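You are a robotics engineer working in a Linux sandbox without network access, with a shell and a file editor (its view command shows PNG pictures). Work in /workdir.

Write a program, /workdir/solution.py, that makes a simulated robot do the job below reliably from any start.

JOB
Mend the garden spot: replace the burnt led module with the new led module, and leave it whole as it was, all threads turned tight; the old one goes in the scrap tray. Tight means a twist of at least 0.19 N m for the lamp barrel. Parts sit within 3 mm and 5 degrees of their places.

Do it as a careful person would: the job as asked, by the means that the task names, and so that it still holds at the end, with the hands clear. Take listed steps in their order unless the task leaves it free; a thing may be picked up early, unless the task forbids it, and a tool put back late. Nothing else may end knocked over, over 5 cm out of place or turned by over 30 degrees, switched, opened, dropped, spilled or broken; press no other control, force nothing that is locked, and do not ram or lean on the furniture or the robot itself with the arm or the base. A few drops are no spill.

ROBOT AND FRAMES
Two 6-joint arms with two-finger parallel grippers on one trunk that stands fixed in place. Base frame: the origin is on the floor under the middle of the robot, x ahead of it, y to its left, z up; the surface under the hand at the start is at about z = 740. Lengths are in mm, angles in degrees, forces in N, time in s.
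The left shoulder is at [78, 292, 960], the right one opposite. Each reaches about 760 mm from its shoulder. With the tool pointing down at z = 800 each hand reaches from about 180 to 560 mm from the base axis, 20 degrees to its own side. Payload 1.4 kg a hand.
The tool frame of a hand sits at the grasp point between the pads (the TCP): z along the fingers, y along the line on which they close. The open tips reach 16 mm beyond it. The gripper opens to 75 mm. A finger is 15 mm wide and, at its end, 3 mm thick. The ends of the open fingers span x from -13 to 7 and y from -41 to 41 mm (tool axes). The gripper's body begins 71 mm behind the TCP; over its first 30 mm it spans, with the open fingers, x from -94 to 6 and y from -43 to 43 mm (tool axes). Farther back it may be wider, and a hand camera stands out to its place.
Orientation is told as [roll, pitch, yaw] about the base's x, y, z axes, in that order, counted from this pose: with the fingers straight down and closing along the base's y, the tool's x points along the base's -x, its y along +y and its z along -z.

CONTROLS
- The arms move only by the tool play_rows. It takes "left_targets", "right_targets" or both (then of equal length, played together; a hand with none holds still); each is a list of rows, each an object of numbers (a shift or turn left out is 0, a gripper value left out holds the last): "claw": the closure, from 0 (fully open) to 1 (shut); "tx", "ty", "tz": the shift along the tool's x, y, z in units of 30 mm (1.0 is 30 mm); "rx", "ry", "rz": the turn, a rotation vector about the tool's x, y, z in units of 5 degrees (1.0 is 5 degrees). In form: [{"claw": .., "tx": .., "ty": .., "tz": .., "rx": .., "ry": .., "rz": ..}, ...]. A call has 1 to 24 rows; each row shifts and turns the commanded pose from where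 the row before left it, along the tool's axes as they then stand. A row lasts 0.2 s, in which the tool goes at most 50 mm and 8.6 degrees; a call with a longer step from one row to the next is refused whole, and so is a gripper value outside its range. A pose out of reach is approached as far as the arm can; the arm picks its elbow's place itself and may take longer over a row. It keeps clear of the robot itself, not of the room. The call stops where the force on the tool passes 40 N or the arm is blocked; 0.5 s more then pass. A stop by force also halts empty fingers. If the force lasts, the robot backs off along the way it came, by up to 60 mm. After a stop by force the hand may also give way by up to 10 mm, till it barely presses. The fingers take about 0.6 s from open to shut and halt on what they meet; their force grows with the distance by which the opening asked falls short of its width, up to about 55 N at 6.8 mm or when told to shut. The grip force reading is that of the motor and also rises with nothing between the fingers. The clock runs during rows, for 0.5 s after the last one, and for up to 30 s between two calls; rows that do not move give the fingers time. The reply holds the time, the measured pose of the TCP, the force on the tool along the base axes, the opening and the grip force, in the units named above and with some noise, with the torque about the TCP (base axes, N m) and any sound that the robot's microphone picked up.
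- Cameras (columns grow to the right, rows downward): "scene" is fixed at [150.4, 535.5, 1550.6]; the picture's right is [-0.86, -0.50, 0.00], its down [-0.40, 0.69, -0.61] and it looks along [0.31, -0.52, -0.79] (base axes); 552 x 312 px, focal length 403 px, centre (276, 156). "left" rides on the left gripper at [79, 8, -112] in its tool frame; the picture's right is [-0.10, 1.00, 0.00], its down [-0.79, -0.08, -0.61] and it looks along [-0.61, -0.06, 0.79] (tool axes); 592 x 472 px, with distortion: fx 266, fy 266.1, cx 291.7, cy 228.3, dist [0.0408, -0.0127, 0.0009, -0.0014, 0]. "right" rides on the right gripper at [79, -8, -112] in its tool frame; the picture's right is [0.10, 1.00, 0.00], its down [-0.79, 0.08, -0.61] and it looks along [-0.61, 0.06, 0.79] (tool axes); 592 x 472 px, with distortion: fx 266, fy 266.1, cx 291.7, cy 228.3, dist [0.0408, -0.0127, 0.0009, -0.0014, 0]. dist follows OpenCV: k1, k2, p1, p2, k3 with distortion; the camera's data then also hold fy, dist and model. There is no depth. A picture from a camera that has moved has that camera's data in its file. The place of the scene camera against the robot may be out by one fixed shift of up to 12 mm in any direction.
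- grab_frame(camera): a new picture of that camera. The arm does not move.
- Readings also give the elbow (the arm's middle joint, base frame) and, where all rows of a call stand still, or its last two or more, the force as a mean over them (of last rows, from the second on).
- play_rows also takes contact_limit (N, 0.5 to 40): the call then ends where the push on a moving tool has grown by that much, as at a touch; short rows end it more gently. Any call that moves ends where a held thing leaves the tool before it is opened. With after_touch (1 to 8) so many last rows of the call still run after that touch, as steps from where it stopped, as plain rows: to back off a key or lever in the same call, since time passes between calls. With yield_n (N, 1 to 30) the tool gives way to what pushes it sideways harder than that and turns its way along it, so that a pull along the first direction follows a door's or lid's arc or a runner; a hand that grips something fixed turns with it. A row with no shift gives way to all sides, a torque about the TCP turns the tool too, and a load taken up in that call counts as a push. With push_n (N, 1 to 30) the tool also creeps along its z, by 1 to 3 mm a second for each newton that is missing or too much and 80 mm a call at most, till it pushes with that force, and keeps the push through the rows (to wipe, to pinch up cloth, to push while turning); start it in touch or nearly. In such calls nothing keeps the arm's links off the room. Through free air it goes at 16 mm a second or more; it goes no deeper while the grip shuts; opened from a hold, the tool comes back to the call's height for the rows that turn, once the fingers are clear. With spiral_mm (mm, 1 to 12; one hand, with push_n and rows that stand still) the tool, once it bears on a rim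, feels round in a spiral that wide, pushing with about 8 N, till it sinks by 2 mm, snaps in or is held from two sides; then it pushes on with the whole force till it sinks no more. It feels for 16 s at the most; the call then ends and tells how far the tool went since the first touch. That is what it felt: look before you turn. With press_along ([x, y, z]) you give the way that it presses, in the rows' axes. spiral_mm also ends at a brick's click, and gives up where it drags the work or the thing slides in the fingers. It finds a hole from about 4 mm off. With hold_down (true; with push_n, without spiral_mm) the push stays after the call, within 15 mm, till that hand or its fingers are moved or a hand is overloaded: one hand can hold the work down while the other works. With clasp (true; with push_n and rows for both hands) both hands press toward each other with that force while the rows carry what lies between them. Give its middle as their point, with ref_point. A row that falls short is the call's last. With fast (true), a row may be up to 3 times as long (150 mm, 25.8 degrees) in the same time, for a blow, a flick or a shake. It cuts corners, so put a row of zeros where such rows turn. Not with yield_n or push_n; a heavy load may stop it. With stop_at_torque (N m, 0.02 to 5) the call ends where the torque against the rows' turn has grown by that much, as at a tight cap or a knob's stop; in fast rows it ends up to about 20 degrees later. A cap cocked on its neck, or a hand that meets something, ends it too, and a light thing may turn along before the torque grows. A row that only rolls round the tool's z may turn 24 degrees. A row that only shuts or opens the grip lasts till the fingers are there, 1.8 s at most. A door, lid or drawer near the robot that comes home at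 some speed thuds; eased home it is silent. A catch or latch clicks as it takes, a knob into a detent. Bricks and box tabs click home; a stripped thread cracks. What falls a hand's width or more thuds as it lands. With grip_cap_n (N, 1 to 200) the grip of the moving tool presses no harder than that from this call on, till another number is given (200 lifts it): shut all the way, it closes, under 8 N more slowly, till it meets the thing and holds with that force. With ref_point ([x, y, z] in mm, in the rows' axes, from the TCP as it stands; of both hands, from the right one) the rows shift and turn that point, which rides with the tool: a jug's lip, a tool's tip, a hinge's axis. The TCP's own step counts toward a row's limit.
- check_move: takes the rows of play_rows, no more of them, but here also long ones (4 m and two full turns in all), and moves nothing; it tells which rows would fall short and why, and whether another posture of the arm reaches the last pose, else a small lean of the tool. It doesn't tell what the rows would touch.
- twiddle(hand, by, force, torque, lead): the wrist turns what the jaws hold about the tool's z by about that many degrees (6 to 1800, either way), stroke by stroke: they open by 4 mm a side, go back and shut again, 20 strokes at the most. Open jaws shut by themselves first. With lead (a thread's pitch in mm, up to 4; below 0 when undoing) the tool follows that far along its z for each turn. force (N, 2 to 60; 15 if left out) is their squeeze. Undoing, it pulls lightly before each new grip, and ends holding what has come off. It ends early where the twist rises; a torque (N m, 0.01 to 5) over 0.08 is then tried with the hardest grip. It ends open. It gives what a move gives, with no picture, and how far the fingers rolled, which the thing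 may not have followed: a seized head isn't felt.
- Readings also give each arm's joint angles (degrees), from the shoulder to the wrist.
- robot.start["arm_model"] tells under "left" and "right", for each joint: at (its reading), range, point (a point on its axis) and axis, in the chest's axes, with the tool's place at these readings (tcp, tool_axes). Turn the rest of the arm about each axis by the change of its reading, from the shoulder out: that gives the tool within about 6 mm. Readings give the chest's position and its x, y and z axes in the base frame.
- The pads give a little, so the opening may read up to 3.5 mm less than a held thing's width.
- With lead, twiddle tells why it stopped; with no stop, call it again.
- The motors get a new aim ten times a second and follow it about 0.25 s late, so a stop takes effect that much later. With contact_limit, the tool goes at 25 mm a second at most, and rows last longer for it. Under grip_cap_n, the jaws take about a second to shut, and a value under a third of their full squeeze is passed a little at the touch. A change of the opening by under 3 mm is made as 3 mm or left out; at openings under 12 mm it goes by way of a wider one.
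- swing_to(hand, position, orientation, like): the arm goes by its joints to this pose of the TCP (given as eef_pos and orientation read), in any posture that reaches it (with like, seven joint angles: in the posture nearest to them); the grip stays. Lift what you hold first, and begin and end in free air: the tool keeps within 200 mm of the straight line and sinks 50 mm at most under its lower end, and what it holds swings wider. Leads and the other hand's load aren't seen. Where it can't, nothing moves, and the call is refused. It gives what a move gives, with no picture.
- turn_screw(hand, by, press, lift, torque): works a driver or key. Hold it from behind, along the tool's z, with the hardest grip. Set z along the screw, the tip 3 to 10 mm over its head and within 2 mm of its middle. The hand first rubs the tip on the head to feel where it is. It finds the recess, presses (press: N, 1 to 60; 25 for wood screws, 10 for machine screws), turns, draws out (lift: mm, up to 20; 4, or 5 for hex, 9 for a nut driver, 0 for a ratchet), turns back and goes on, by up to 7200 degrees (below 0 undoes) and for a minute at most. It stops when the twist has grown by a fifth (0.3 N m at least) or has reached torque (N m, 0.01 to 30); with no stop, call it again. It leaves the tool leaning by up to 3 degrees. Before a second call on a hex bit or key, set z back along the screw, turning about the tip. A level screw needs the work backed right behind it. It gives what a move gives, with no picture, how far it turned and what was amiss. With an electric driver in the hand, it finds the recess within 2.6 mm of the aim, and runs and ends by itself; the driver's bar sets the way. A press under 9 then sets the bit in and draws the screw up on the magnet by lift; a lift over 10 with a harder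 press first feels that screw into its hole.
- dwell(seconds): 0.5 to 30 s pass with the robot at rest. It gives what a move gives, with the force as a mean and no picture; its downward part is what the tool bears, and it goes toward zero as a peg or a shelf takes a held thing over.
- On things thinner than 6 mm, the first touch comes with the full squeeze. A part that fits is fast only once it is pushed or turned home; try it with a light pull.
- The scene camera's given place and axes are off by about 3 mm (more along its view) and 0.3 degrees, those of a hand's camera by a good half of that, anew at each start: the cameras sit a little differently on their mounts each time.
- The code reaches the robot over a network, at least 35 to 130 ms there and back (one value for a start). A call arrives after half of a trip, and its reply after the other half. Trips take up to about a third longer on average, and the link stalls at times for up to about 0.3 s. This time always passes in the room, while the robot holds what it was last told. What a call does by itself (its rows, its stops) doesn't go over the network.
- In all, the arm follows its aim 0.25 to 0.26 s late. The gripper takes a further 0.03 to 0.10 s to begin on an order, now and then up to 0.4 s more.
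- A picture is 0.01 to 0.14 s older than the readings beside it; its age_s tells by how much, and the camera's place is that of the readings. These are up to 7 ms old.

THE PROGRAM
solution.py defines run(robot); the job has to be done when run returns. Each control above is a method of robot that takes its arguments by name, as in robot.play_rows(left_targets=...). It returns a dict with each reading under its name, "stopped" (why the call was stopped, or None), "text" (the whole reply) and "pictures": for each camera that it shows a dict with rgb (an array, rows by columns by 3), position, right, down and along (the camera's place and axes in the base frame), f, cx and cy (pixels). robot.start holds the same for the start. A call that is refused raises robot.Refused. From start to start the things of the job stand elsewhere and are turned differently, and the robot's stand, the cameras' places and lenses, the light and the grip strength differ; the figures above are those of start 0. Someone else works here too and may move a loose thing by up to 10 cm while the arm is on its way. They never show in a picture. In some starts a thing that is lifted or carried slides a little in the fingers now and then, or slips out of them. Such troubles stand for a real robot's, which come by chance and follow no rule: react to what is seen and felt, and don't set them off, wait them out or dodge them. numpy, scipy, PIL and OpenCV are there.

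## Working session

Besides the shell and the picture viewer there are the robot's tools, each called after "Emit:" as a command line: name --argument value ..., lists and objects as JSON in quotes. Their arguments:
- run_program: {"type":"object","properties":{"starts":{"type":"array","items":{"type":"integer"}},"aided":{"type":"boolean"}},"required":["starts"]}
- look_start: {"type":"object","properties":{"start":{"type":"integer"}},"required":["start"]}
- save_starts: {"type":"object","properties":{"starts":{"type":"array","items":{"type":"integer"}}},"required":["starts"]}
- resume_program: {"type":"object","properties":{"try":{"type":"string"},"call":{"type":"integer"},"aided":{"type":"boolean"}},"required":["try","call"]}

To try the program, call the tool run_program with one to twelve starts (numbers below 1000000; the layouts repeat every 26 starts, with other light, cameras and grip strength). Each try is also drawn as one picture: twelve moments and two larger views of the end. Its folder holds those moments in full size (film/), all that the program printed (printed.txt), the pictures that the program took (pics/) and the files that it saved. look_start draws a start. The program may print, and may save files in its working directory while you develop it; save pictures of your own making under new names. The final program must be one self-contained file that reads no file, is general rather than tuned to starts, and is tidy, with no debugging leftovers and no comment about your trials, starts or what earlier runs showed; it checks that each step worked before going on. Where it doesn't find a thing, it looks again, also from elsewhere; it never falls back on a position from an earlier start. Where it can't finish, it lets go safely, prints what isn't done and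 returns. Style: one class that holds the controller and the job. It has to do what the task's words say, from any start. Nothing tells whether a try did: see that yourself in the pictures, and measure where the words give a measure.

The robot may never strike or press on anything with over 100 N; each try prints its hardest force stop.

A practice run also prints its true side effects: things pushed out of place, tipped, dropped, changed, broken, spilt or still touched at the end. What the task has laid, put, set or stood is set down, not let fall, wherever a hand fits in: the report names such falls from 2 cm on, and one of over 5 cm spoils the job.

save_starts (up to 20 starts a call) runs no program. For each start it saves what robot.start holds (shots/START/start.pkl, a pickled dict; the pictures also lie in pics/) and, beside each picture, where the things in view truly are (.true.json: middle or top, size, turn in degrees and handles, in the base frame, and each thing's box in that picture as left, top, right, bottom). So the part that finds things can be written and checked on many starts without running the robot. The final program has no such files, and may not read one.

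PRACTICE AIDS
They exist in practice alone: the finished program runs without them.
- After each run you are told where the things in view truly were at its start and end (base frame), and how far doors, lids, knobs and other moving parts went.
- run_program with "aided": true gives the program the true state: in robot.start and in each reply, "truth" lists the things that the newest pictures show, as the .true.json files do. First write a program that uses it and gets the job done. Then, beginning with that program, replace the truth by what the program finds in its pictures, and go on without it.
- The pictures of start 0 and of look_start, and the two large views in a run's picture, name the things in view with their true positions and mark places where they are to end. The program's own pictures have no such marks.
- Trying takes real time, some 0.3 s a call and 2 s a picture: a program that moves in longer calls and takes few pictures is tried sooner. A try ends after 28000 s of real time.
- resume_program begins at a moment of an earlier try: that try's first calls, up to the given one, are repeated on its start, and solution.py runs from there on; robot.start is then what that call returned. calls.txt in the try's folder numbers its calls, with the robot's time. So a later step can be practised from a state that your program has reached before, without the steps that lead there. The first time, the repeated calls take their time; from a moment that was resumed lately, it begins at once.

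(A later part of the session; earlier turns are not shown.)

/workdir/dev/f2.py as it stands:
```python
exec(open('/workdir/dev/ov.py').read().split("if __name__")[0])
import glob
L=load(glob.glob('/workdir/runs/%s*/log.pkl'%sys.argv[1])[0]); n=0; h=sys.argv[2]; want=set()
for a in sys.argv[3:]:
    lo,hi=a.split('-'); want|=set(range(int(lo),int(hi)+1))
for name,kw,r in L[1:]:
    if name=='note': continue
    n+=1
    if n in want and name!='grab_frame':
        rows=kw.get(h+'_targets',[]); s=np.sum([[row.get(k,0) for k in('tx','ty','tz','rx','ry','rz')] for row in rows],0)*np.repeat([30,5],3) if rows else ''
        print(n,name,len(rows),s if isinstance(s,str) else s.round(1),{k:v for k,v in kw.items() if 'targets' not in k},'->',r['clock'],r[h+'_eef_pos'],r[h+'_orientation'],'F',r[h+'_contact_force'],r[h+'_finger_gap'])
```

Emit:
run_program --starts '[0,6]' --aided true

```text
start 0: the program ran to its end; ended at 482 s after 285 calls; force stops 1, the hardest at 40 N; side effects: none; picture: runs/022_start0/film.png
truly, at the start (base frame, mm): led module middle [516.0, 367.0, 751.0], turned -92.0 degrees; honeycomb louvre middle [510.0, 93.0, 852.0], turned -90.0 degrees; lamp barrel middle [510.0, 93.0, 827.0], turned -90.0 degrees; scrap tray top [457.0, -204.0, 744.0], turned -96.0 degrees; scrap tray middle [457.0, -204.0, 754.0], turned -96.0 degrees; spares tray middle [516.0, 367.0, 747.0], turned -92.0 degrees
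truly, at the end (base frame, mm): led module middle [510.0, 93.0, 807.0], turned -43.0 degrees; beam reflector middle [496.0, 240.0, 759.0], turned -153.0 degrees; daylight lens middle [496.0, 239.0, 782.0], turned -153.0 degrees; honeycomb louvre middle [496.0, 240.0, 792.0], turned -152.0 degrees; lamp barrel middle [411.0, 163.0, 775.0], turned -39.0 degrees; burnt led module middle [467.0, -203.0, 751.0], turned -118.0 degrees; scrap tray top [457.0, -204.0, 744.0], turned -96.0 degrees; scrap tray middle [457.0, -204.0, 754.0], turned -96.0 degrees; spares tray middle [516.0, 367.0, 747.0], turned -92.0 degrees; leaflet middle [761.0, 15.0, 873.0], turned -92.0 degrees
 None 0 0.0 [0. 0. 0. 0. 0. 0.]
   measure new led None 0 0.0 [0. 0. 0. 0. 0. 0.]
   measure new led None 0 0.0 [0. 0. 0. 0. 0. 0.]
   measure new led None 3 0.15 [-3.7 -0.2 -0.1 -0.  -0.   0. ]
   measure new led None 2 0.12 [-1.7  1.5 -0.1  0.  -0.  -0. ]
      #280 play_rows ['stops so far: 1, the hardest at 40 N'] 
      #281 dwell ['stops so far: 1, the hardest at 40 N'] 
   look #282 left 195 0.93  at [-46.7 -80.5 199. ]/18.9 surprise [-1.  -0.8  0.7  0.9 -0.5  0.5] F [-1.5, 2.2, -1.1] gap 50.0
   measure new led None 19 0.5 [ 0.5 -1.4 -0.2 -0.  -0.   0. ]
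   measure new led None 0 0.0 [0. 0. 0. 0. 0. 0.]
   measure new led None 4 0.15 [ 1.9  2.4  0.  -0.  -0.   0. ]
   measure new led None 0 0.0 [0. 0. 0. 0. 0. 0.]
   measure new led None 0 0.0 [0. 0. 0. 0. 0. 0.]
   measure new led None 5 0.26 [-1.9  1.6 -0.1  0.   0.  -0. ]
      #283 play_rows ['stops so far: 1, the hardest at 40 N'] 
      #284 dwell ['stops so far: 1, the hardest at 40 N'] 
   look #285 left 242 0.96  at [-122.2    8.1  198.8]/1.6 surprise [ 3.2 -1.2 -0.  -0.2  0.3  0. ] F [2.4, -1.8, -0.1] gap 50.0
   measure new led None 0 0.0 [0. 0. 0. 0. 0. 0.]
   measure new led None 0 0.0 [0. 0. 0. 0. 0. 0.]
   measure new led None 4 0.24 [-3.   2.5 -0.1 -0.   0.   0. ]
   measure new led None 6 0.27 [-0.2  2.8 -0.1  0.  -0.   0. ]
   measure new led None 0 0.0 [0. 0. 0. 0. 0. 0.]
   measure new led None 5 0.23 [-2.5  0.  -0.1 -0.  -0.   0. ]
Traceback (most recent call last):
  File "solution.py", line 1162, in run
    try: m.mend(); print('DONE',m.reading['clock'],robot.n)
         ~~~~~~^^
  File "solution.py", line 1067, in mend
    self.put_on(name)
    ~~~~~~~~~~~^^^^^^
  File "solution.py", line 1151, in g
    save(self,'c%d.pkl'%self.robot.n); return f(self,*a,**k)
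                                              ~^^^^^^^^^^^^^
  File "solution.py", line 1107, in g
    r=f(self,*a,**k)
  File "solution.py", line 1049, in put_on
    self.fetch('left', name, self.on_lamp(PARTS[name]['seat']))
    ~~~~~~~~~~^^^^^^^^^^^^^^^^^^^^^^^^^^^^^^^^^^^^^^^^^^^^^^^^^
  File "solution.py", line 1107, in g
    r=f(self,*a,**k)
  File "solution.py", line 940, in fetch
    self.locate(hand, name, self.places[name][:3, 3])
    ~~~~~~~~~~~^^^^^^^^^^^^^^^^^^^^^^^^^^^^^^^^^^^^^^
  File "solution.py", line 1107, in g
    r=f(self,*a,**k)
  File "solution.py", line 729, in locate
    raise RuntimeError(f'the {name} was not found')
RuntimeError: the new led was not found
FAILED the new led was not found 285

start 6: the program ran to its end; ended at 414 s after 269 calls; force stops 0; side effects: none; picture: runs/022_start6/film.png
truly, at the start (base frame, mm): led module middle [340.0, 171.0, 751.0], turned -54.0 degrees; daylight lens middle [360.0, -7.0, 842.0], turned -90.0 degrees; honeycomb louvre middle [360.0, -7.0, 852.0], turned -90.0 degrees; lamp barrel middle [360.0, -7.0, 827.0], turned -90.0 degrees; scrap tray top [331.0, -324.0, 744.0], turned -122.0 degrees; spares tray middle [340.0, 171.0, 747.0], turned -54.0 degrees; scrap tray middle [331.0, -324.0, 754.0], turned -122.0 degrees; leaflet middle [604.0, -27.0, 873.0], turned -93.0 degrees
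truly, at the end (base frame, mm): led module middle [360.0, -7.0, 807.0], turned -76.0 degrees; beam reflector middle [248.0, -58.0, 759.0], turned -106.0 degrees; daylight lens middle [248.0, -59.0, 782.0], turned -106.0 degrees; honeycomb louvre middle [248.0, -59.0, 792.0], turned -106.0 degrees; lamp barrel middle [264.0, 63.0, 775.0], turned -51.0 degrees; burnt led module middle [333.0, -327.0, 751.0], turned -141.0 degrees; scrap tray top [331.0, -324.0, 744.0], turned -122.0 degrees; scrap tray middle [331.0, -324.0, 754.0], turned -122.0 degrees; spares tray middle [340.0, 171.0, 747.0], turned -54.0 degrees; leaflet middle [604.0, -27.0, 873.0], turned -93.0 degrees
 0. 0. 0.]
   look #263 left 246 0.98  at [-10.7 116.7 204.2]/0.8 surprise [-1.6 -0.7  0.4 -0.5 -0.2 -0.1] F [1.2, -0.2, -0.1] gap 50.3
   measure new led None 21 0.81 [-0.4 -0.1 -0.3  0.   0.   0. ]
   measure new led None 0 0.0 [0. 0. 0. 0. 0. 0.]
   measure new led None 0 0.0 [0. 0. 0. 0. 0. 0.]
   measure new led None 0 0.0 [0. 0. 0. 0. 0. 0.]
   measure new led None 4 0.17 [-0.8  2.5 -0.  -0.   0.  -0. ]
   measure new led None 2 0.12 [ 0.8  1.4 -0.   0.   0.   0. ]
   look #266 left 164 0.96  at [-27.4 -63.9 203.3]/18.8 surprise [ 1.8  1.  -1.1  1.1  0.2  0.1] F [-1.4, 1.9, 0.2] gap 50.3
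   measure new led None 19 0.7 [ 0.1  0.3  0.2  0.  -0.  -0. ]
   measure new led None 0 0.0 [0. 0. 0. 0. 0. 0.]
   measure new led None 5 0.19 [-3.3  1.3 -0.1 -0.  -0.   0. ]
   measure new led None 3 0.14 [-0.2  2.6 -0.  -0.  -0.   0. ]
   measure new led None 0 0.0 [0. 0. 0. 0. 0. 0.]
   measure new led None 0 0.0 [0. 0. 0. 0. 0. 0.]
   look #269 left 248 0.98  at [-112.2   11.3  200.6]/1.4 surprise [-0.  -1.7 -1.2 -0.3 -0.7  0.4] F [-0.2, 0.3, -0.4] gap 50.3
   measure new led None 22 0.69 [ 0.3  0.  -0.2 -0.  -0.   0. ]
   measure new led None 0 0.0 [0. 0. 0. 0. 0. 0.]
   measure new led None 5 0.26 [-2.2  4.1 -0.1 -0.   0.  -0. ]
   measure new led None 5 0.26 [-2.5 -2.8 -0.1  0.   0.   0. ]
   measure new led None 5 0.19 [-5.3  3.1 -0.1 -0.  -0.   0. ]
   measure new led None 5 0.19 [-4.5 -3.7 -0.1  0.  -0.   0. ]
Traceback (most recent call last):
  File "solution.py", line 1162, in run
    try: m.mend(); print('DONE',m.reading['clock'],robot.n)
         ~~~~~~^^
  File "solution.py", line 1067, in mend
    self.put_on(name)
    ~~~~~~~~~~~^^^^^^
  File "solution.py", line 1151, in g
    save(self,'c%d.pkl'%self.robot.n); return f(self,*a,**k)
                                              ~^^^^^^^^^^^^^
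  File "solution.py", line 1107, in g
    r=f(self,*a,**k)
  File "solution.py", line 1049, in put_on
    self.fetch('left', name, self.on_lamp(PARTS[name]['seat']))
    ~~~~~~~~~~^^^^^^^^^^^^^^^^^^^^^^^^^^^^^^^^^^^^^^^^^^^^^^^^^
  File "solution.py", line 1107, in g
    r=f(self,*a,**k)
  File "solution.py", line 940, in fetch
    self.locate(hand, name, self.places[name][:3, 3])
    ~~~~~~~~~~~^^^^^^^^^^^^^^^^^^^^^^^^^^^^^^^^^^^^^^
  File "solution.py", line 1107, in g
    r=f(self,*a,**k)
  File "solution.py", line 729, in locate
    raise RuntimeError(f'the {name} was not found')
RuntimeError: the new led was not found
FAILED the new led was not found 269
```

```bash
cd /workdir; grep -v "stops so far\|measure new led None" runs/022_start0/printed.txt | cut -c1-190 | head -175
```

```text
> find_lamp (right) t=4 #2
   calibrate_mount (right,{}) -> True
> calibrate_arm (right) t=7 #5
   look #8 right 202 0.83  at [-63.7 -70.3 207.9]/20.5 surprise [  3.8 -11.1  -0.9  -1.1  -0.4  -0.6] F [-3.2, -2.9, -1.0] gap 74.9
   look #11 right 136 0.99  at [-38.6 -35.3 178.9]/29.9 surprise [-3.   1.8  0.7  0.   0.1  1.3] F [-2.5, -1.5, -0.8] gap 74.9
   look #14 right 244 0.9  at [-43.4 -33.8 176.7]/30.5 surprise [-2.3 -4.2 -1.1 -0.5  0.2 -1.2] F [-3.0, -3.0, -1.2] gap 74.9
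   look #17 right 190 0.92  at [-23.1 -19.2 164. ]/30.3 surprise [-1.1  2.2  1.4  0.4 -0.   1.3] F [-1.0, 0.2, -0.5] gap 74.9
> find_tray (right,[ 410.14 -300.11  744.  ]) t=25 #17
   look #20 right 103 0.9 NOT LOCATED at [-112.5 -382.6  166. ]/0.8 surprise [-0.1  0.   0.   0.   0.   0. ] F [-0.6, 0.4, -0.7] gap 74.9
   spot_tray ({}) -> [ 441.82 -215.2   744.  ]
> find_lamp (left) t=33 #21
   calibrate_mount (left,{}) -> True
> calibrate_arm (left) t=36 #24
   look #27 left 238 0.98  at [-84.   36.  206.4]/9.5 surprise [ 0.4 -3.3  0.3 -0.3  0.4 -0.4] F [-2.0, 1.9, -1.1] gap 74.9
   look #30 left 260 0.95  at [-45.6  21.  175.2]/0.8 surprise [-3.1 -0.2 -0.9  0.7  0.9  1.1] F [0.8, -0.7, 0.2] gap 74.9
   look #33 left 235 0.96  at [-44.5  25.9 172.4]/0.2 surprise [ 1.9  2.7 -1.7 -0.4 -0.3 -0. ] F [3.2, -2.2, 0.5] gap 74.9
   look #36 left 279 0.95  at [-28.8   9.9 159. ]/19.0 surprise [ 1.5 -5.   1.2 -0.4 -0.5  0.2] F [2.3, -1.6, 0.6] gap 74.9
> locate (left,new led,[410.26 299.89 744.  ]) t=53 #36
   look #39 left 124 0.85  at [-110.6  216.3  129.2]/0.6 surprise [ 4.1  0.1  1.5 -0.6  0.1  0.3] F [0.4, -0.4, 1.2] gap 74.9
   measure new led [ 25.  272.6   1.9]/0.0 27 0.79 [-0.4  0.7 -0.1  0.  -0.   0. ]
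SAVED c39.pkl at 39
> unscrew (left,1140) t=58 #39
   stroke_range (left) -> ([508.1  83.8 842. ]/5.0,80)
   look #43 left 273 0.97  at [ -0.3  10.4 142.1]/6.1 surprise [ 1.   0.8 -0.9  0.2 -0.9 -0. ] F [0.0, 0.2, -0.7] gap 74.9
   glide [15  0] [ 0.7 -0.5 -1.8 -0.2 -0.1  0.6]
   look #47 left 318 0.92  at [  1.7   1.1 100.5]/5.3 surprise [ 1.7  1.3  0.4 -0.  -0.1  0.4] F [3.0, -1.6, -0.2] gap 74.9
   settle 3 [ 0.7 -0.   0.6 -0.1 -0.1  0.2]
      truth barrel[510, 93, 828] t0 y50|
    swung 71 t=83 [ -3.3  -0.5 102.5]/4.5 yaw 43.4 F [4.5, -1.6, 1.3] T [0.06, 0.19, -0.06] 53.3 26.7
   settle 2 [-1.  -0.4 -1.   0.1  0.2 -0.5]
    swung 71 t=98 [ -1.6   0.8 104.8]/5.2 yaw 42.7 F [1.8, 0.0, 2.4] T [-0.05, -0.3, -0.04] 52.9 27.3
   settle 0 [-0.2  0.4 -0.5  0.1  0.2  0.8]
      truth barrel[510, 93, 829] t0 y-28|
    swung 71 t=110 [ -2.3  -0.2 103.4]/4.7 yaw 42.5 F [2.8, -0.2, -0.3] T [-0.26, -0.28, -0.06] 53.3 26.8
   settle 2 [ 0.1 -0.6 -0.6 -0.1  0.  -0.8]
    swung 71 t=124 [ -2.5  -0.6 103.3]/4.8 yaw 42.5 F [-2.0, 1.6, -0.4] T [-0.3, -0.29, -0.05] 53.6 26.3
   settle 0 [0.4 0.3 0.2 0.2 0.2 0.7]
      truth barrel[510, 93, 830] t0 y-105|
    swung 71 t=137 [ -3.   -1.  104.1]/4.3 yaw 42.8 F [3.3, -0.2, 0.0] T [-0.26, -0.31, -0.06] 53.3 27.3
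   settle 0 [-1.3  0.4 -0.2  0.4  0.3  0.6]
    swung 71 t=150 [ -2.7  -0.8 106.4]/4.5 yaw 42.3 F [1.7, 0.7, 2.2] T [-0.37, -0.38, -0.07] 52.9 27.5
   settle 0 [-1.1  0.2 -1.   0.4  0.1  0.8]
      truth barrel[510, 93, 831] t0 y175|
    swung 71 t=162 [ -3.6  -1.7 104.6]/4.0 yaw 42.4 F [3.1, 0.0, 0.4] T [-0.31, -0.27, -0.03] 53.3 27.0
   settle 0 [ 1.3 -0.3 -0.6  0.2  0.1  0.8]
      truth barrel[510, 92, 832] t0 y-44|
    swung 71 t=174 [ -3.1  -0.3 106.7]/4.6 yaw 42.9 F [3.2, -1.1, -1.3] T [-0.01, -0.01, -0.02] 53.6 26.9
      truth barrel[510, 93, 831] t0 y-43|
SAVED c88.pkl at 88
> take_off (barrel) t=178 #88
> fetch (left,barrel,[508.75  83.49 796.  ]) t=178 #88
> grip (left,barrel,[508.75  83.49 796.  ]) t=178 #88
   lean_for (left,barrel,[508.75  83.49 796.  ],[508.75  83.49 796.  ]) -> 15
   look #92 left 252 0.95  at [ -1.9   0.6 156.1]/15.5 surprise [-1.2  0.7 -1.9  0.   0.  -0.2] F [3.6, -1.0, -0.1] gap 74.5
   measure barrel [-0.5 -0.1 56.3]/0.1 129 0.9 [-0.5 -0.1  0.3  0.1 -0.  -0. ]
   glide [16 11] [ 0.7 -1.1  1.8 -0.1 -0.1 -0.4]
   look #96 left 307 0.95  at [ -1.4   0.2 120.9]/15.1 surprise [ 0.5  0.4  1.8  0.1 -0.1 -0. ] F [0.4, -0.2, 1.6] gap 74.5
   measure barrel [-0.4 -0.3 56.2]/0.4 154 0.9 [ 0.1 -0.2 -0.1  0.2  0.3  0. ]
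   glide [6 0] [-0.4  0.1 -0.5  0.   0.2  0.2]
   look #100 left 319 0.94  at [ -3.3   0.2 105.5]/14.8 surprise [-0.4 -0.6 -0.  -0.1  0.  -0.1] F [-2.2, 0.7, -0.5] gap 74.5
   measure barrel [-0.4 -0.3 56.3]/0.4 168 0.91 [-0.   0.   0.2 -0.1  0.1  0. ]
   grip (left,barrel,[508.75  83.49 796.  ]) -> True
> lift (left) t=194 #101
      truth louvre[511, 92, 852] t0 y-90| barrel[512, 92, 839] t0 y-43|
      truth barrel[510, 93, 856] t0 y-43|
      truth barrel[510, 93, 878] t0 y-43|
      truth louvre[512, 92, 852] t0 y-89| barrel[511, 92, 905] t0 y-43|
   glide [31. 52. 74.] [ 0.4 -0.5  0.9 -0.2 -0.5 -0. ]
      truth barrel[511, 92, 906] t0 y-43|
      truth lens[511, 92, 842] t0 y-90|
   look #107 left 271 0.96  at [ -2.4   0.7 177.2]/15.3 surprise [ 0.2 -0.4 -1.4  0.1 -0.   0.1] F [-1.5, -0.3, -1.7] gap 53.6
   measure barrel [  1.1  -1.1 130.3]/0.3 141 0.79 [ 0.3 -0.4  0.7 -0.1 -0.2 -0. ]
   lift (left) -> True
   parking_spot (left,barrel) -> [416. 160. 740.]
> set_down (left,[416. 160. 740.]) t=202 #107
      truth barrel[414, 162, 795] t1 y-39|
      truth barrel[415, 162, 795] t1 y-39|
   look #110 left 25 0.89 NOT LOCATED at [-92.7  76.7  64.3]/15.8 surprise [ 0.5 -0.2 -0.  -0.  -0.1 -0. ] F [-0.9, -0.4, 0.0] gap 53.6
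   measure barrel [-88.7  75.   17.5]/0.8 155 0.88 [-0.   0.   0.1 -0.1  0.  -0. ]
      truth barrel[412, 163, 787] t1 y-39|
   glide [10] [ 0.3 -1.1 -0.  -0.1 -0.4 -0. ]
      truth barrel[411, 163, 775] t0 y-39|
> release (left) t=210 #112
   set_down (left,[416. 160. 740.]) -> True
SAVED c114.pkl at 114
> take_off (optics) t=213 #114
> fetch (left,optics,[508.75  83.49 800.  ]) t=213 #114
> grip (left,optics,[508.75  83.49 800.  ]) t=213 #114
   lean_for (left,optics,[508.75  83.49 800.  ],[508.75  83.49 800.  ]) -> 0
   look #118 left 279 0.97  at [  5.4  -3.6 155.4]/2.0 surprise [-0.2 -2.6  1.1  0.2 -0.3 -0.3] F [-2.4, 2.1, -0.6] gap 65.2
   measure optics [ 0.6 -1.2 60.6]/0.6 107 0.97 [ 0.6 -1.2  0.6  0.2  0.5  0. ]
   glide [16 11] [0.4 0.5 1.4 0.2 0.3 0.1]
   look #122 left 320 0.94  at [  1.4   0.7 100.9]/0.6 surprise [ 0.4  1.4 -0.2 -0.1  0.3  0.1] F [-0.5, -0.2, -0.4] gap 65.2
   measure optics [ 0.3 -1.1 61.1]/0.9 154 0.96 [-0.3  0.1  0.5 -0.1  0.3  0. ]
   glide [6 0] [ 1.8 -1.3  3.5 -0.3 -0.4  0.1]
   look #126 left 324 0.93  at [ 3.3 -0.5 93.4]/0.6 surprise [ 1.2  2.   0.8  0.  -0.1  0.3] F [0.2, 1.0, 0.9] gap 65.2
   measure optics [ 0.4 -1.3 61.1]/0.9 165 0.94 [ 0.  -0.1  0.   0.   0.   0. ]
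   settle 6 [-1.1  0.2 -1.   0.1  0.4  0.1]
   look #134 left 335 0.97  at [-1.  -1.4 87.4]/0.5 surprise [-0.2 -0.4 -0.7 -0.   0.1  0. ] F [1.1, -0.8, 0.4] gap 65.2
   measure optics [ 0.6 -1.2 61. ]/0.7 170 0.94 [ 0.3  0.  -0.1  0.1 -0.2 -0. ]
   settle 4 [-0.   0.   0.2 -0.1  0.   0.2]
   look #140 left 324 0.96  at [-0.1 -2.  88.4]/0.0 surprise [-0.7 -0.8 -0.8  0.1  0.  -0.1] F [3.6, -1.5, -0.8] gap 65.2
   measure optics [ 0.6 -1.2 61. ]/0.7 172 0.96 [-0.  -0.   0.   0.1 -0.1 -0. ]
      truth louvre[512, 92, 853] t0 y-89|
   grip (left,optics,[508.75  83.49 800.  ]) -> True
> lift (left) t=244 #141
      truth louvre[513, 92, 860] t1 y-89| lens[513, 92, 849] t1 y-90| reflector[513, 92, 826] t1 y-90|
      truth louvre[513, 92, 871] t0 y-89| lens[513, 92, 860] t0 y-90| reflector[512, 92, 837] t0 y-90|
      truth louvre[514, 91, 885] t1 y-89| lens[514, 91, 875] t1 y-90| reflector[514, 91, 852] t1 y-90|
   glide [18. 27.] [ 1.2 -1.9  4.4 -0.2 -0.5 -0.1]
      truth lens[513, 91, 875] t1 y-90| reflector[513, 91, 851] t1 y-90|
   look #146 left 332 0.94  at [  1.6  -4.  120.9]/1.0 surprise [ 0.6  0.1  1.1 -0.  -0.5  0. ] F [-2.8, 1.6, -0.7] gap 42.5
   measure optics [ 2.5 -3.5 94. ]/0.2 165 0.91 [-0.4 -0.4  0.4  0.1  0.5  0. ]
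   lift (left) -> True
   parking_spot (left,optics) -> [500. 232. 740.]
> set_down (left,[500. 232. 740.]) t=249 #146
      truth louvre[496, 240, 813] t1 y-151| lens[496, 240, 802] t1 y-152| reflector[497, 241, 779] t1 y-152|
   look #149 left 252 0.89  at [ -6.2 148.1  47.8]/1.4 surprise [-0.5 -0.8  0.2  0.2 -0.2  0. ] F [-0.6, -0.3, -0.1] gap 42.5
   measure optics [ -4.9 147.6  20.9]/0.9 165 0.9 [ 0.  -0.  -0.   0.1  0.   0. ]
      truth louvre[495, 240, 804] t1 y-152| lens[495, 240, 793] t1 y-153| reflector[496, 240, 770] t1 y-153|
   glide [10] [ 2.7 -1.7  2.4  0.  -0.7  0.2]
      truth louvre[495, 240, 793] t1 y-152| lens[495, 240, 782] t1 y-153| reflector[495, 240, 759] t1 y-153|
> release (left) t=258 #151
      truth louvre[496, 240, 792] t0 y-152| lens[496, 239, 782] t0 y-153| reflector[496, 240, 759] t0 y-153|
   set_down (left,[500. 232. 740.]) -> True
SAVED c153.pkl at 153
> scrap_burnt_led () t=261 #153
> find_tray (right,[ 441.82 -215.2   744.  ]) t=264 #154
   look #157 right 174 0.96 NOT LOCATED at [ -78.5 -303.5  171.7]/1.0 surprise [0. 0. 0. 0. 0. 0.] F [-3.3, -0.1, -0.3] gap 74.9
   spot_tray ({}) -> [ 443.4 -213.8  744. ]
> fetch (right,burnt led,[ 443.4 -213.8  744. ]) t=268 #157
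> grip (right,burnt led,[ 443.4 -213.8  744. ]) t=268 #157
   lean_for (right,burnt led,[508.75  83.49 800.  ],[ 443.4 -213.8  744. ]) -> 35
   look #161 right 309 0.85  at [ -0.8  -9.9 108. ]/35.1 surprise [ 0.1 -1.9 -0.3  0.1 -0.2  0.2] F [-1.9, -1.2, 0.4] gap 50.0
   measure burnt led [-1.2 -1.9 62. ]/0.1 58 0.81 [-1.2 -1.9  2.   0.1 -0.1 -0. ]
   glide [16 11] [ 1.8 -1.3  2.2 -0.1 -0.  -0.2]
   look #165 right 321 0.86  at [-2.2 -7.9 97.3]/35.0 surprise [ 1.4 -1.1  0.   0.  -0.1 -0.2] F [0.5, -0.2, 1.5] gap 50.0
   measure burnt led [-2.3 -3.  62.7]/0.0 66 0.9 [-1.2 -1.1  0.7 -0.1  0.1 -0. ]
   glide [6 0] [-0.3  0.2  0.7  0.  -0.2 -0.1]
   look #169 right 349 0.85  at [-6.2 -6.4 84.7]/35.1 surprise [ 0.6  0.  -0.8 -0.1 -0.  -0.1] F [1.0, -0.1, 0.3] gap 50.0
   measure burnt led [-3.5 -3.8 63. ]/0.2 44 0.66 [-1.2 -0.8  0.3 -0.2  0.1 -0. ]
   settle 6 [-0.1 -0.7  0.1 -0.  -0.  -0.1]
   look #177 right 356 0.85  at [-9.1 -7.3 84.2]/34.9 surprise [-1.3  0.9 -1.  -0.1  0.   0.1] F [0.1, 0.7, -1.4] gap 50.0
   measure burnt led [-3.4 -3.8 62.9]/0.5 50 0.79 [ 0.1  0.  -0.1 -0.3 -0.   0. ]
   settle 4 [-0.  -0.5 -0.2  0.1 -0.1 -0.1]
   look #183 right 353 0.86  at [-8.5 -6.7 85.6]/35.2 surprise [-0.8  1.2  0.8  0.  -0.   0.2] F [1.8, 2.1, -0.1] gap 50.0
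   measure burnt led [-2.9 -3.4 62.6]/0.5 50 0.79 [ 0.5  0.4 -0.3 -0.1 -0.1  0. ]
   settle 5 [-0.2  0.1 -0.3 -0.2  0.1 -0. ]
   grip (right,burnt led,[ 443.4 -213.8  744. ]) -> True
> lift (right) t=303 #189
      truth burnt[511, 93, 810] t0 y-90|
      truth burnt[511, 93, 822] t0 y-90|
   glide [15.] [ 0.8 -0.3 -0.7 -0.1  0.2 -0. ]
      truth burnt[510, 93, 822] t0 y-90|
   look #193 right 327 0.86  at [-9.5 -8.9 96.5]/34.1 surprise [-0.6 -0.6  0.3 -0.   0.1 -0. ] F [-1.9, -1.4, -1.6] gap 26.6
   measure burnt led [-1.8 -2.4 77.1]/1.0 26 0.65 [ 1.7  1.1 -0.5 -0.1  0.4 -0. ]
   lift (right) -> True
> set_down (right,[ 443.4 -213.8  744. ]) t=306 #193
      truth burnt[463, -204, 772] t1 y-119|
      truth burnt[464, -204, 772] t2 y-119|
   look #196 right 117 0.74 NOT LOCATED at [ -75.4 -301.6   44. ]/34.7 surprise [ 1.   0.3 -0.5  0.  -0.2  0. ] F [-0.2, 0.5, 1.0] gap 26.6
   measure burnt led None 20 0.47 [ 0.5  0.2 -0.5  0.1 -0.  -0. ]
      truth burnt[464, -204, 763] t2 y-118|
   glide [10] [-0.6 -0.   2.4 -0.   0.1 -0.1]
      truth burnt[467, -203, 752] t2 y-118|
> release (right) t=316 #198
      truth burnt[467, -203, 751] t0 y-118|
   set_down (right,[ 443.4 -213.8  744. ]) -> True
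> find_tray (right,[ 443.4 -213.8  744. ]) t=318 #200
   look #203 right 188 0.97 NOT LOCATED at [ -77.2 -299.5  169.6]/1.1 surprise [ 0.   0.1 -0.   0.   0.   0. ] F [-3.5, -0.8, 0.1] gap 49.7
   spot_tray ({}) -> [ 441.35 -216.21  744.  ]
> locate (right,burnt led,[ 445.24 -213.69  744.42]) t=322 #203
   look #206 right 196 0.94 NOT LOCATED at [ -76.2 -301.6  129.8]/0.5 surprise [-0.  -0.1  0.   0.   0.   0. ] F [-2.4, -0.7, 0.2] gap 49.7
   measure burnt led [ -60.5 -300.3    4. ]/0.1 47 0.85 [ 3.  -3.2 -0.4 -0.   0.1  0. ]
SAVED c207.pkl at 207
```

```bash
cd /workdir; grep -v "stops so far\|measure new led None" runs/022_start0/printed.txt | cut -c1-190 | sed -n '176,240p'; cd dev; python ov.py 022_start0 161 177 -s 3 -c 2 --crop 150 180 420 420
```

```text
> put_on (new led) t=328 #207
> fetch (left,new led,[508.75  83.49 800.  ]) t=328 #207
> locate (left,new led,[533.77 356.06 741.89]) t=328 #207
   look #210 left 64 0.86 NOT LOCATED at [ 13.8 265.  124. ]/1.8 surprise [ 0.   0.1 -0.   0.   0.   0. ] F [-4.0, -0.5, -0.1] gap 65.5
   measure new led [ 23.2 275.1   2.2]/0.1 45 0.94 [-1.9  2.5  0.3  0.  -0.1 -0. ]
> grip (left,new led,[508.75  83.49 800.  ]) t=334 #210
   lean_for (left,new led,[531.91 358.55 742.23],[508.75  83.49 800.  ]) -> 0
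   look #214 left 0 0.0 NOT LOCATED at [ 28.1 268.8  47.5]/1.6 surprise [ 0.3 -0.  -0.2  0.  -0.1 -0. ] F [0.2, -0.2, 1.5] gap 50.4
   measure new led [ 23.6 275.    3.6]/0.3 66 0.92 [ 0.5 -0.   1.4  0.1 -0.2 -0. ]
   glide [16 11] [ 0.5 -0.7  0.2 -0.2  0.1  0.3]
   look #218 left 0 0.0 NOT LOCATED at [ 24.2 274.4  37.3]/0.2 surprise [ 0.1  0.1  0.  -0.  -0.   0. ] F [-3.4, 0.4, 0.8] gap 50.4
   measure new led [ 22.9 275.1   4.2]/0.5 70 0.95 [-0.7  0.   0.6  0.1 -0.2  0. ]
   glide [6 0] [ 0.  -0.2  1.9  0.1  0.1  0.1]
   look #222 left 0 0.0 NOT LOCATED at [ 22.9 274.8  28.4]/0.2 surprise [ 0.   0.  -0.2  0.   0.   0. ] F [-0.3, -0.2, 0.2] gap 50.4
   measure new led [ 23.  274.5   4.3]/0.7 74 0.96 [ 0.2 -0.6  0.1  0.1 -0.2  0. ]
   settle 1 [-0.3 -0.2  0.3  0.1  0.2  0. ]
   look #225 left 0 0.0 NOT LOCATED at [ 22.7 274.2  27. ]/0.2 surprise [ 0.   0.  -0.1  0.   0.   0. ] F [-0.4, -0.8, 0.0] gap 50.4
   measure new led [ 23.  273.9   4.3]/0.9 76 0.96 [-0.1 -0.6 -0.   0.1 -0.1  0. ]
      truth module[519, 368, 753] t1 y-92|
   grip (left,new led,[508.75  83.49 800.  ]) -> True
> lift (left) t=350 #226
      truth module[518, 368, 755] t0 y-92|
      truth module[519, 368, 755] t0 y-92|
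   look #229 left 0 0.0 NOT LOCATED at [ 22.4 275.7  27.6]/0.2 surprise [-0.  -0.   0.2  0.   0.   0. ] F [0.5, -0.6, -1.1] gap 27.0
   measure new led [ 26.1 275.9   9.5]/1.2 52 0.91 [ 4.   0.1  2.   0.1 -0.4 -0. ]
   lift (left) -> True
> lower_onto_lamp (left) t=352 #229
      truth module[516, 93, 827] t1 y-45|
   look #232 left 397 0.94  at [ 3.8 -2.  97.5]/1.6 surprise [-1.5 -0.1 -0.5 -0.2  0.  -0.2] F [-0.3, -0.4, 0.8] gap 27.0
   measure new led [ 6.6  0.3 79.8]/2.1 35 0.62 [-0.1 -0.2  0.3  0.2 -0.3  0. ]
      truth module[510, 94, 817] t1 y-45|
      truth module[510, 93, 817] t1 y-45|
   glide [12  9] [ 0.1  0.5  1.   0.4 -0.1 -0.1]
      truth module[509, 93, 817] t1 y-45|
   look #236 left 449 0.96  at [-2.3 -1.7 87.4]/1.1 surprise [-0.2  0.  -0.3 -0.  -0.  -0.1] F [-0.2, 0.0, -0.2] gap 27.0
      truth module[509, 93, 811] t1 y-45|
      truth module[509, 93, 811] t2 y-44|
   look #239 left 402 0.95  at [-2.1 -1.1 81.6]/2.2 surprise [ 0.5  1.3  1.1 -0.8  0.2  0.4] F [1.9, 0.5, 8.8] gap 27.0
    FEEL t=365 [-2.1 -1.1 81.6]/2.2 yaw 54.5 F [1.9, 0.5, 8.8] T [0.17, 0.09, -0.04] 27.0 21.2
      truth module[510, 93, 812] t4 y-43|
    felt t=384 [-0.8  1.  81.6]/3.8 yaw 55.6 F [-1.1, 0.4, 7.3] T [0.07, 0.06, 0.0] 27.0 21.3
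   look #243 left 387 0.93  at [-1.7 -1.  82.1]/4.1 surprise [-0.9 -2.   0.5 -0.3  0.1 -0.1] F [-0.3, 0.3, 7.0] gap 27.0
    FEEL t=385 [-1.7 -1.  82.1]/4.1 yaw 55.5 F [-0.3, 0.3, 7.0] T [0.06, 0.04, 0.02] 27.0 20.8
      truth module[510, 94, 812] t2 y-44|
    felt t=404 [-3.6 -3.5 82. ]/2.7 yaw 54.8 F [4.0, 1.3, 10.7] T [0.11, 0.09, -0.06] 27.0 21.5
   look #247 left 467 0.95  at [-1.9 -0.9 82. ]/2.4 surprise [ 1.7  2.6 -0.   0.3 -0.3  0.2] F [3.7, 1.4, 9.3] gap 27.0
    FEEL t=405 [-1.9 -0.9 82. ]/2.4 yaw 55.0 F [3.7, 1.4, 9.3] T [0.14, 0.1, -0.04] 27.0 20.9
    felt t=424 [-2.2 -0.7 81.8]/2.7 yaw 55.2 F [2.4, 1.2, 11.4] T [0.17, 0.13, -0.03] 27.0 20.9
   lower_onto_lamp (left) -> True
> release (left) t=424 #249
      truth module[510, 93, 807] t0 y-43|
   look #253 left 438 0.95  at [-7.8 -1.5 95.8]/2.2 surprise [-1.8 -0.4 -2.   0.3  0.5 -0.1] F [1.1, 0.3, -0.6] gap 50.0
   sits_on_lamp (left,new led,60) -> False
> fetch (left,new led,[508.75  83.49 800.  ]) t=428 #253
> grip (left,new led,[508.75  83.49 800.  ]) t=428 #253
   lean_for (left,new led,[509.09  84.59 804.01],[508.75  83.49 800.  ]) -> 0
   look #257 left 429 0.96  at [ -2.6   0.  103.4]/1.0 surprise [ 0.5 -0.4  1.3 -0.1 -0.1  0.1] F [-2.5, 0.5, 0.1] gap 50.0
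   grip (left,new led,[508.75  83.49 800.  ]) -> False
> locate (left,new led,[509.09  84.59 804.01]) t=433 #257
   look #260 left 370 0.95  at [-33.7  20.2 121.2]/8.2 surprise [-0.7  2.7 -2.6  0.1 -0.4 -0.2] F [1.4, -0.4, -0.2] gap 50.0
   measure new led [-2.2  1.4 63.3]/0.1 34 0.62 [-2.6  0.3 -0.8  0.   0.1  0. ]
> grip (left,new led,[508.75  83.49 800.  ]) t=438 #260
   lean_for (left,new led,[506.52  84.92 803.25],[508.75  83.49 800.  ]) -> 0
   look #264 left 481 0.96  at [ -3.    1.2 104. ]/0.9 surprise [ 1.8 -1.4  2.2 -0.2 -0.1 -0.2] F [-2.0, 1.0, -0.5] gap 50.0
   grip (left,new led,[508.75  83.49 800.  ]) -> False
161 age 0.042
177 age 0.042
```

View /workdir/pics/z.png

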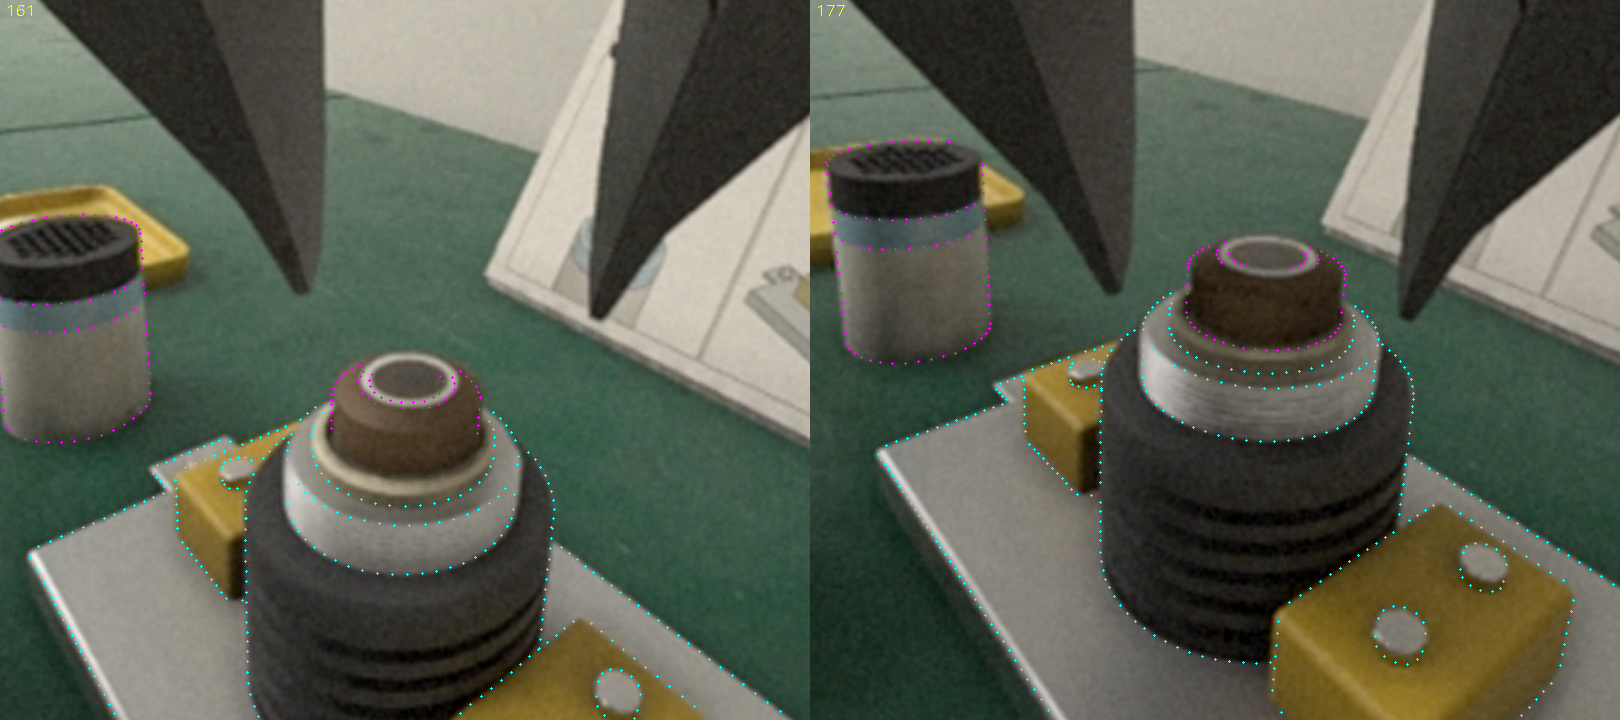

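```bash
cd /workdir; grep -n "stopped\|the force" runs/022_start0/printed.txt | cut -c1-250 | head; cd dev; python f2.py 022_start0 left 219-240 | cut -c1-230; python ov.py 022_start0 225 229 236 253 -s 4 -c 2 --crop 210 190 390 340
```

```text
25:      #41 play_rows ['stops so far: 1, the hardest at 40 N'] stopped in row 18 (left hand): the force on the tool passed its limit at 40 N (the reading
220:      #151 play_rows ['stops so far: 1, the hardest at 40 N'] stopped in row 5 (left hand): the force on the tool changed by as much as was asked; the c
219 play_rows 2 [ 1.2  0.4  4.5 -0.1 -0.1  0.2] {} -> 343.2 [515.9, 369.6, 770.6] [0.4, -1.6, 12.6] F [1.0, 0.3, -0.1] 50.4
220 play_rows 3 [-0.9  0.1  5.8 -0.1 -0.2  0.1] {} -> 344.4 [517.5, 370.1, 766.9] [0.7, -1.9, 12.5] F [0.7, 0.0, 0.4] 50.4
221 dwell 0  {'seconds': 0.6} -> 345.5 [517.5, 370.1, 766.7] [0.7, -1.9, 12.5] F [-0.3, -0.2, 0.2] 50.4
223 play_rows 2 [-0.1 -0.5  0.7  0.1 -0.   0.1] {} -> 346.6 [517.3, 369.5, 765.4] [0.7, -1.8, 12.4] F [-1.2, -0.4, 0.2] 50.4
224 dwell 0  {'seconds': 0.6} -> 347.8 [517.3, 369.5, 765.3] [0.7, -1.8, 12.4] F [-0.4, -0.8, 0.0] 50.4
226 play_rows 2 [0. 0. 0. 0. 0. 0.] {'grip_cap_n': 25} -> 350.0 [517.6, 370.4, 762.7] [0.7, -2.1, 12.3] F [-0.3, 0.5, -0.9] 27.0
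227 play_rows 3 [-0.3  0.8 -6.5 -0.1 -0.1  0.1] {} -> 351.2 [516.9, 371.0, 765.7] [0.8, -2.0, 12.3] F [1.1, -0.2, -1.7] 27.0
228 dwell 0  {'seconds': 0.6} -> 352.3 [516.9, 371.0, 765.9] [0.8, -2.0, 12.3] F [0.5, -0.6, -1.1] 27.0
230 play_rows 22 [ 153.7 -225.3  -66.     2.8    0.6  -47.7] {} -> 357.5 [516.9, 88.3, 837.4] [-3.8, -0.8, 59.3] F [-1.1, 0.7, 0.0] 27.0
231 dwell 0  {'seconds': 0.6} -> 358.6 [516.8, 88.2, 837.3] [-3.8, -0.8, 59.3] F [-0.3, -0.4, 0.8] 27.0
233 play_rows 3 [ 1.6  2.7  7.  -1.   0.9 -0.4] {} -> 360.2 [510.9, 88.8, 827.3] [-2.1, 0.1, 59.5] F [1.4, -0.7, 0.5] 27.0
234 play_rows 2 [ 0.6 -0.2  1.8  0.1  0.3 -0.1] {} -> 361.2 [510.8, 88.2, 827.2] [-2.1, 0.3, 59.6] F [0.0, -0.1, 0.6] 27.0
235 dwell 0  {'seconds': 0.6} -> 362.3 [510.7, 88.2, 827.1] [-2.1, 0.3, 59.6] F [-0.2, 0.0, -0.2] 27.0
237 play_rows 4 [-0.3  0.3 11.7 -0.   0.  -0.1] {'contact_limit': 8} -> 364.0 [510.3, 87.4, 820.2] [-2.0, 0.6, 59.6] F [0.4, 0.9, 8.5] 27.0
238 dwell 0  {'seconds': 0.6} -> 365.2 [509.9, 87.0, 820.2] [-2.2, 1.2, 59.7] F [1.9, 0.5, 8.8] 27.0
240 play_rows 2 [0. 0. 0. 0. 0. 0.] {'push_n': 8, 'spiral_mm': 4, 'press_along': [-0.0227, 0.0146, 0.9996]} -> 382.5 [510.9, 89.4, 820.0] [-2.9, 2.7, 60.6] F [-3.4, 1.6, 5.9] 27.0
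225 age 0.029
229 age 0.028
236 age 0.016
253 age 0.037
```

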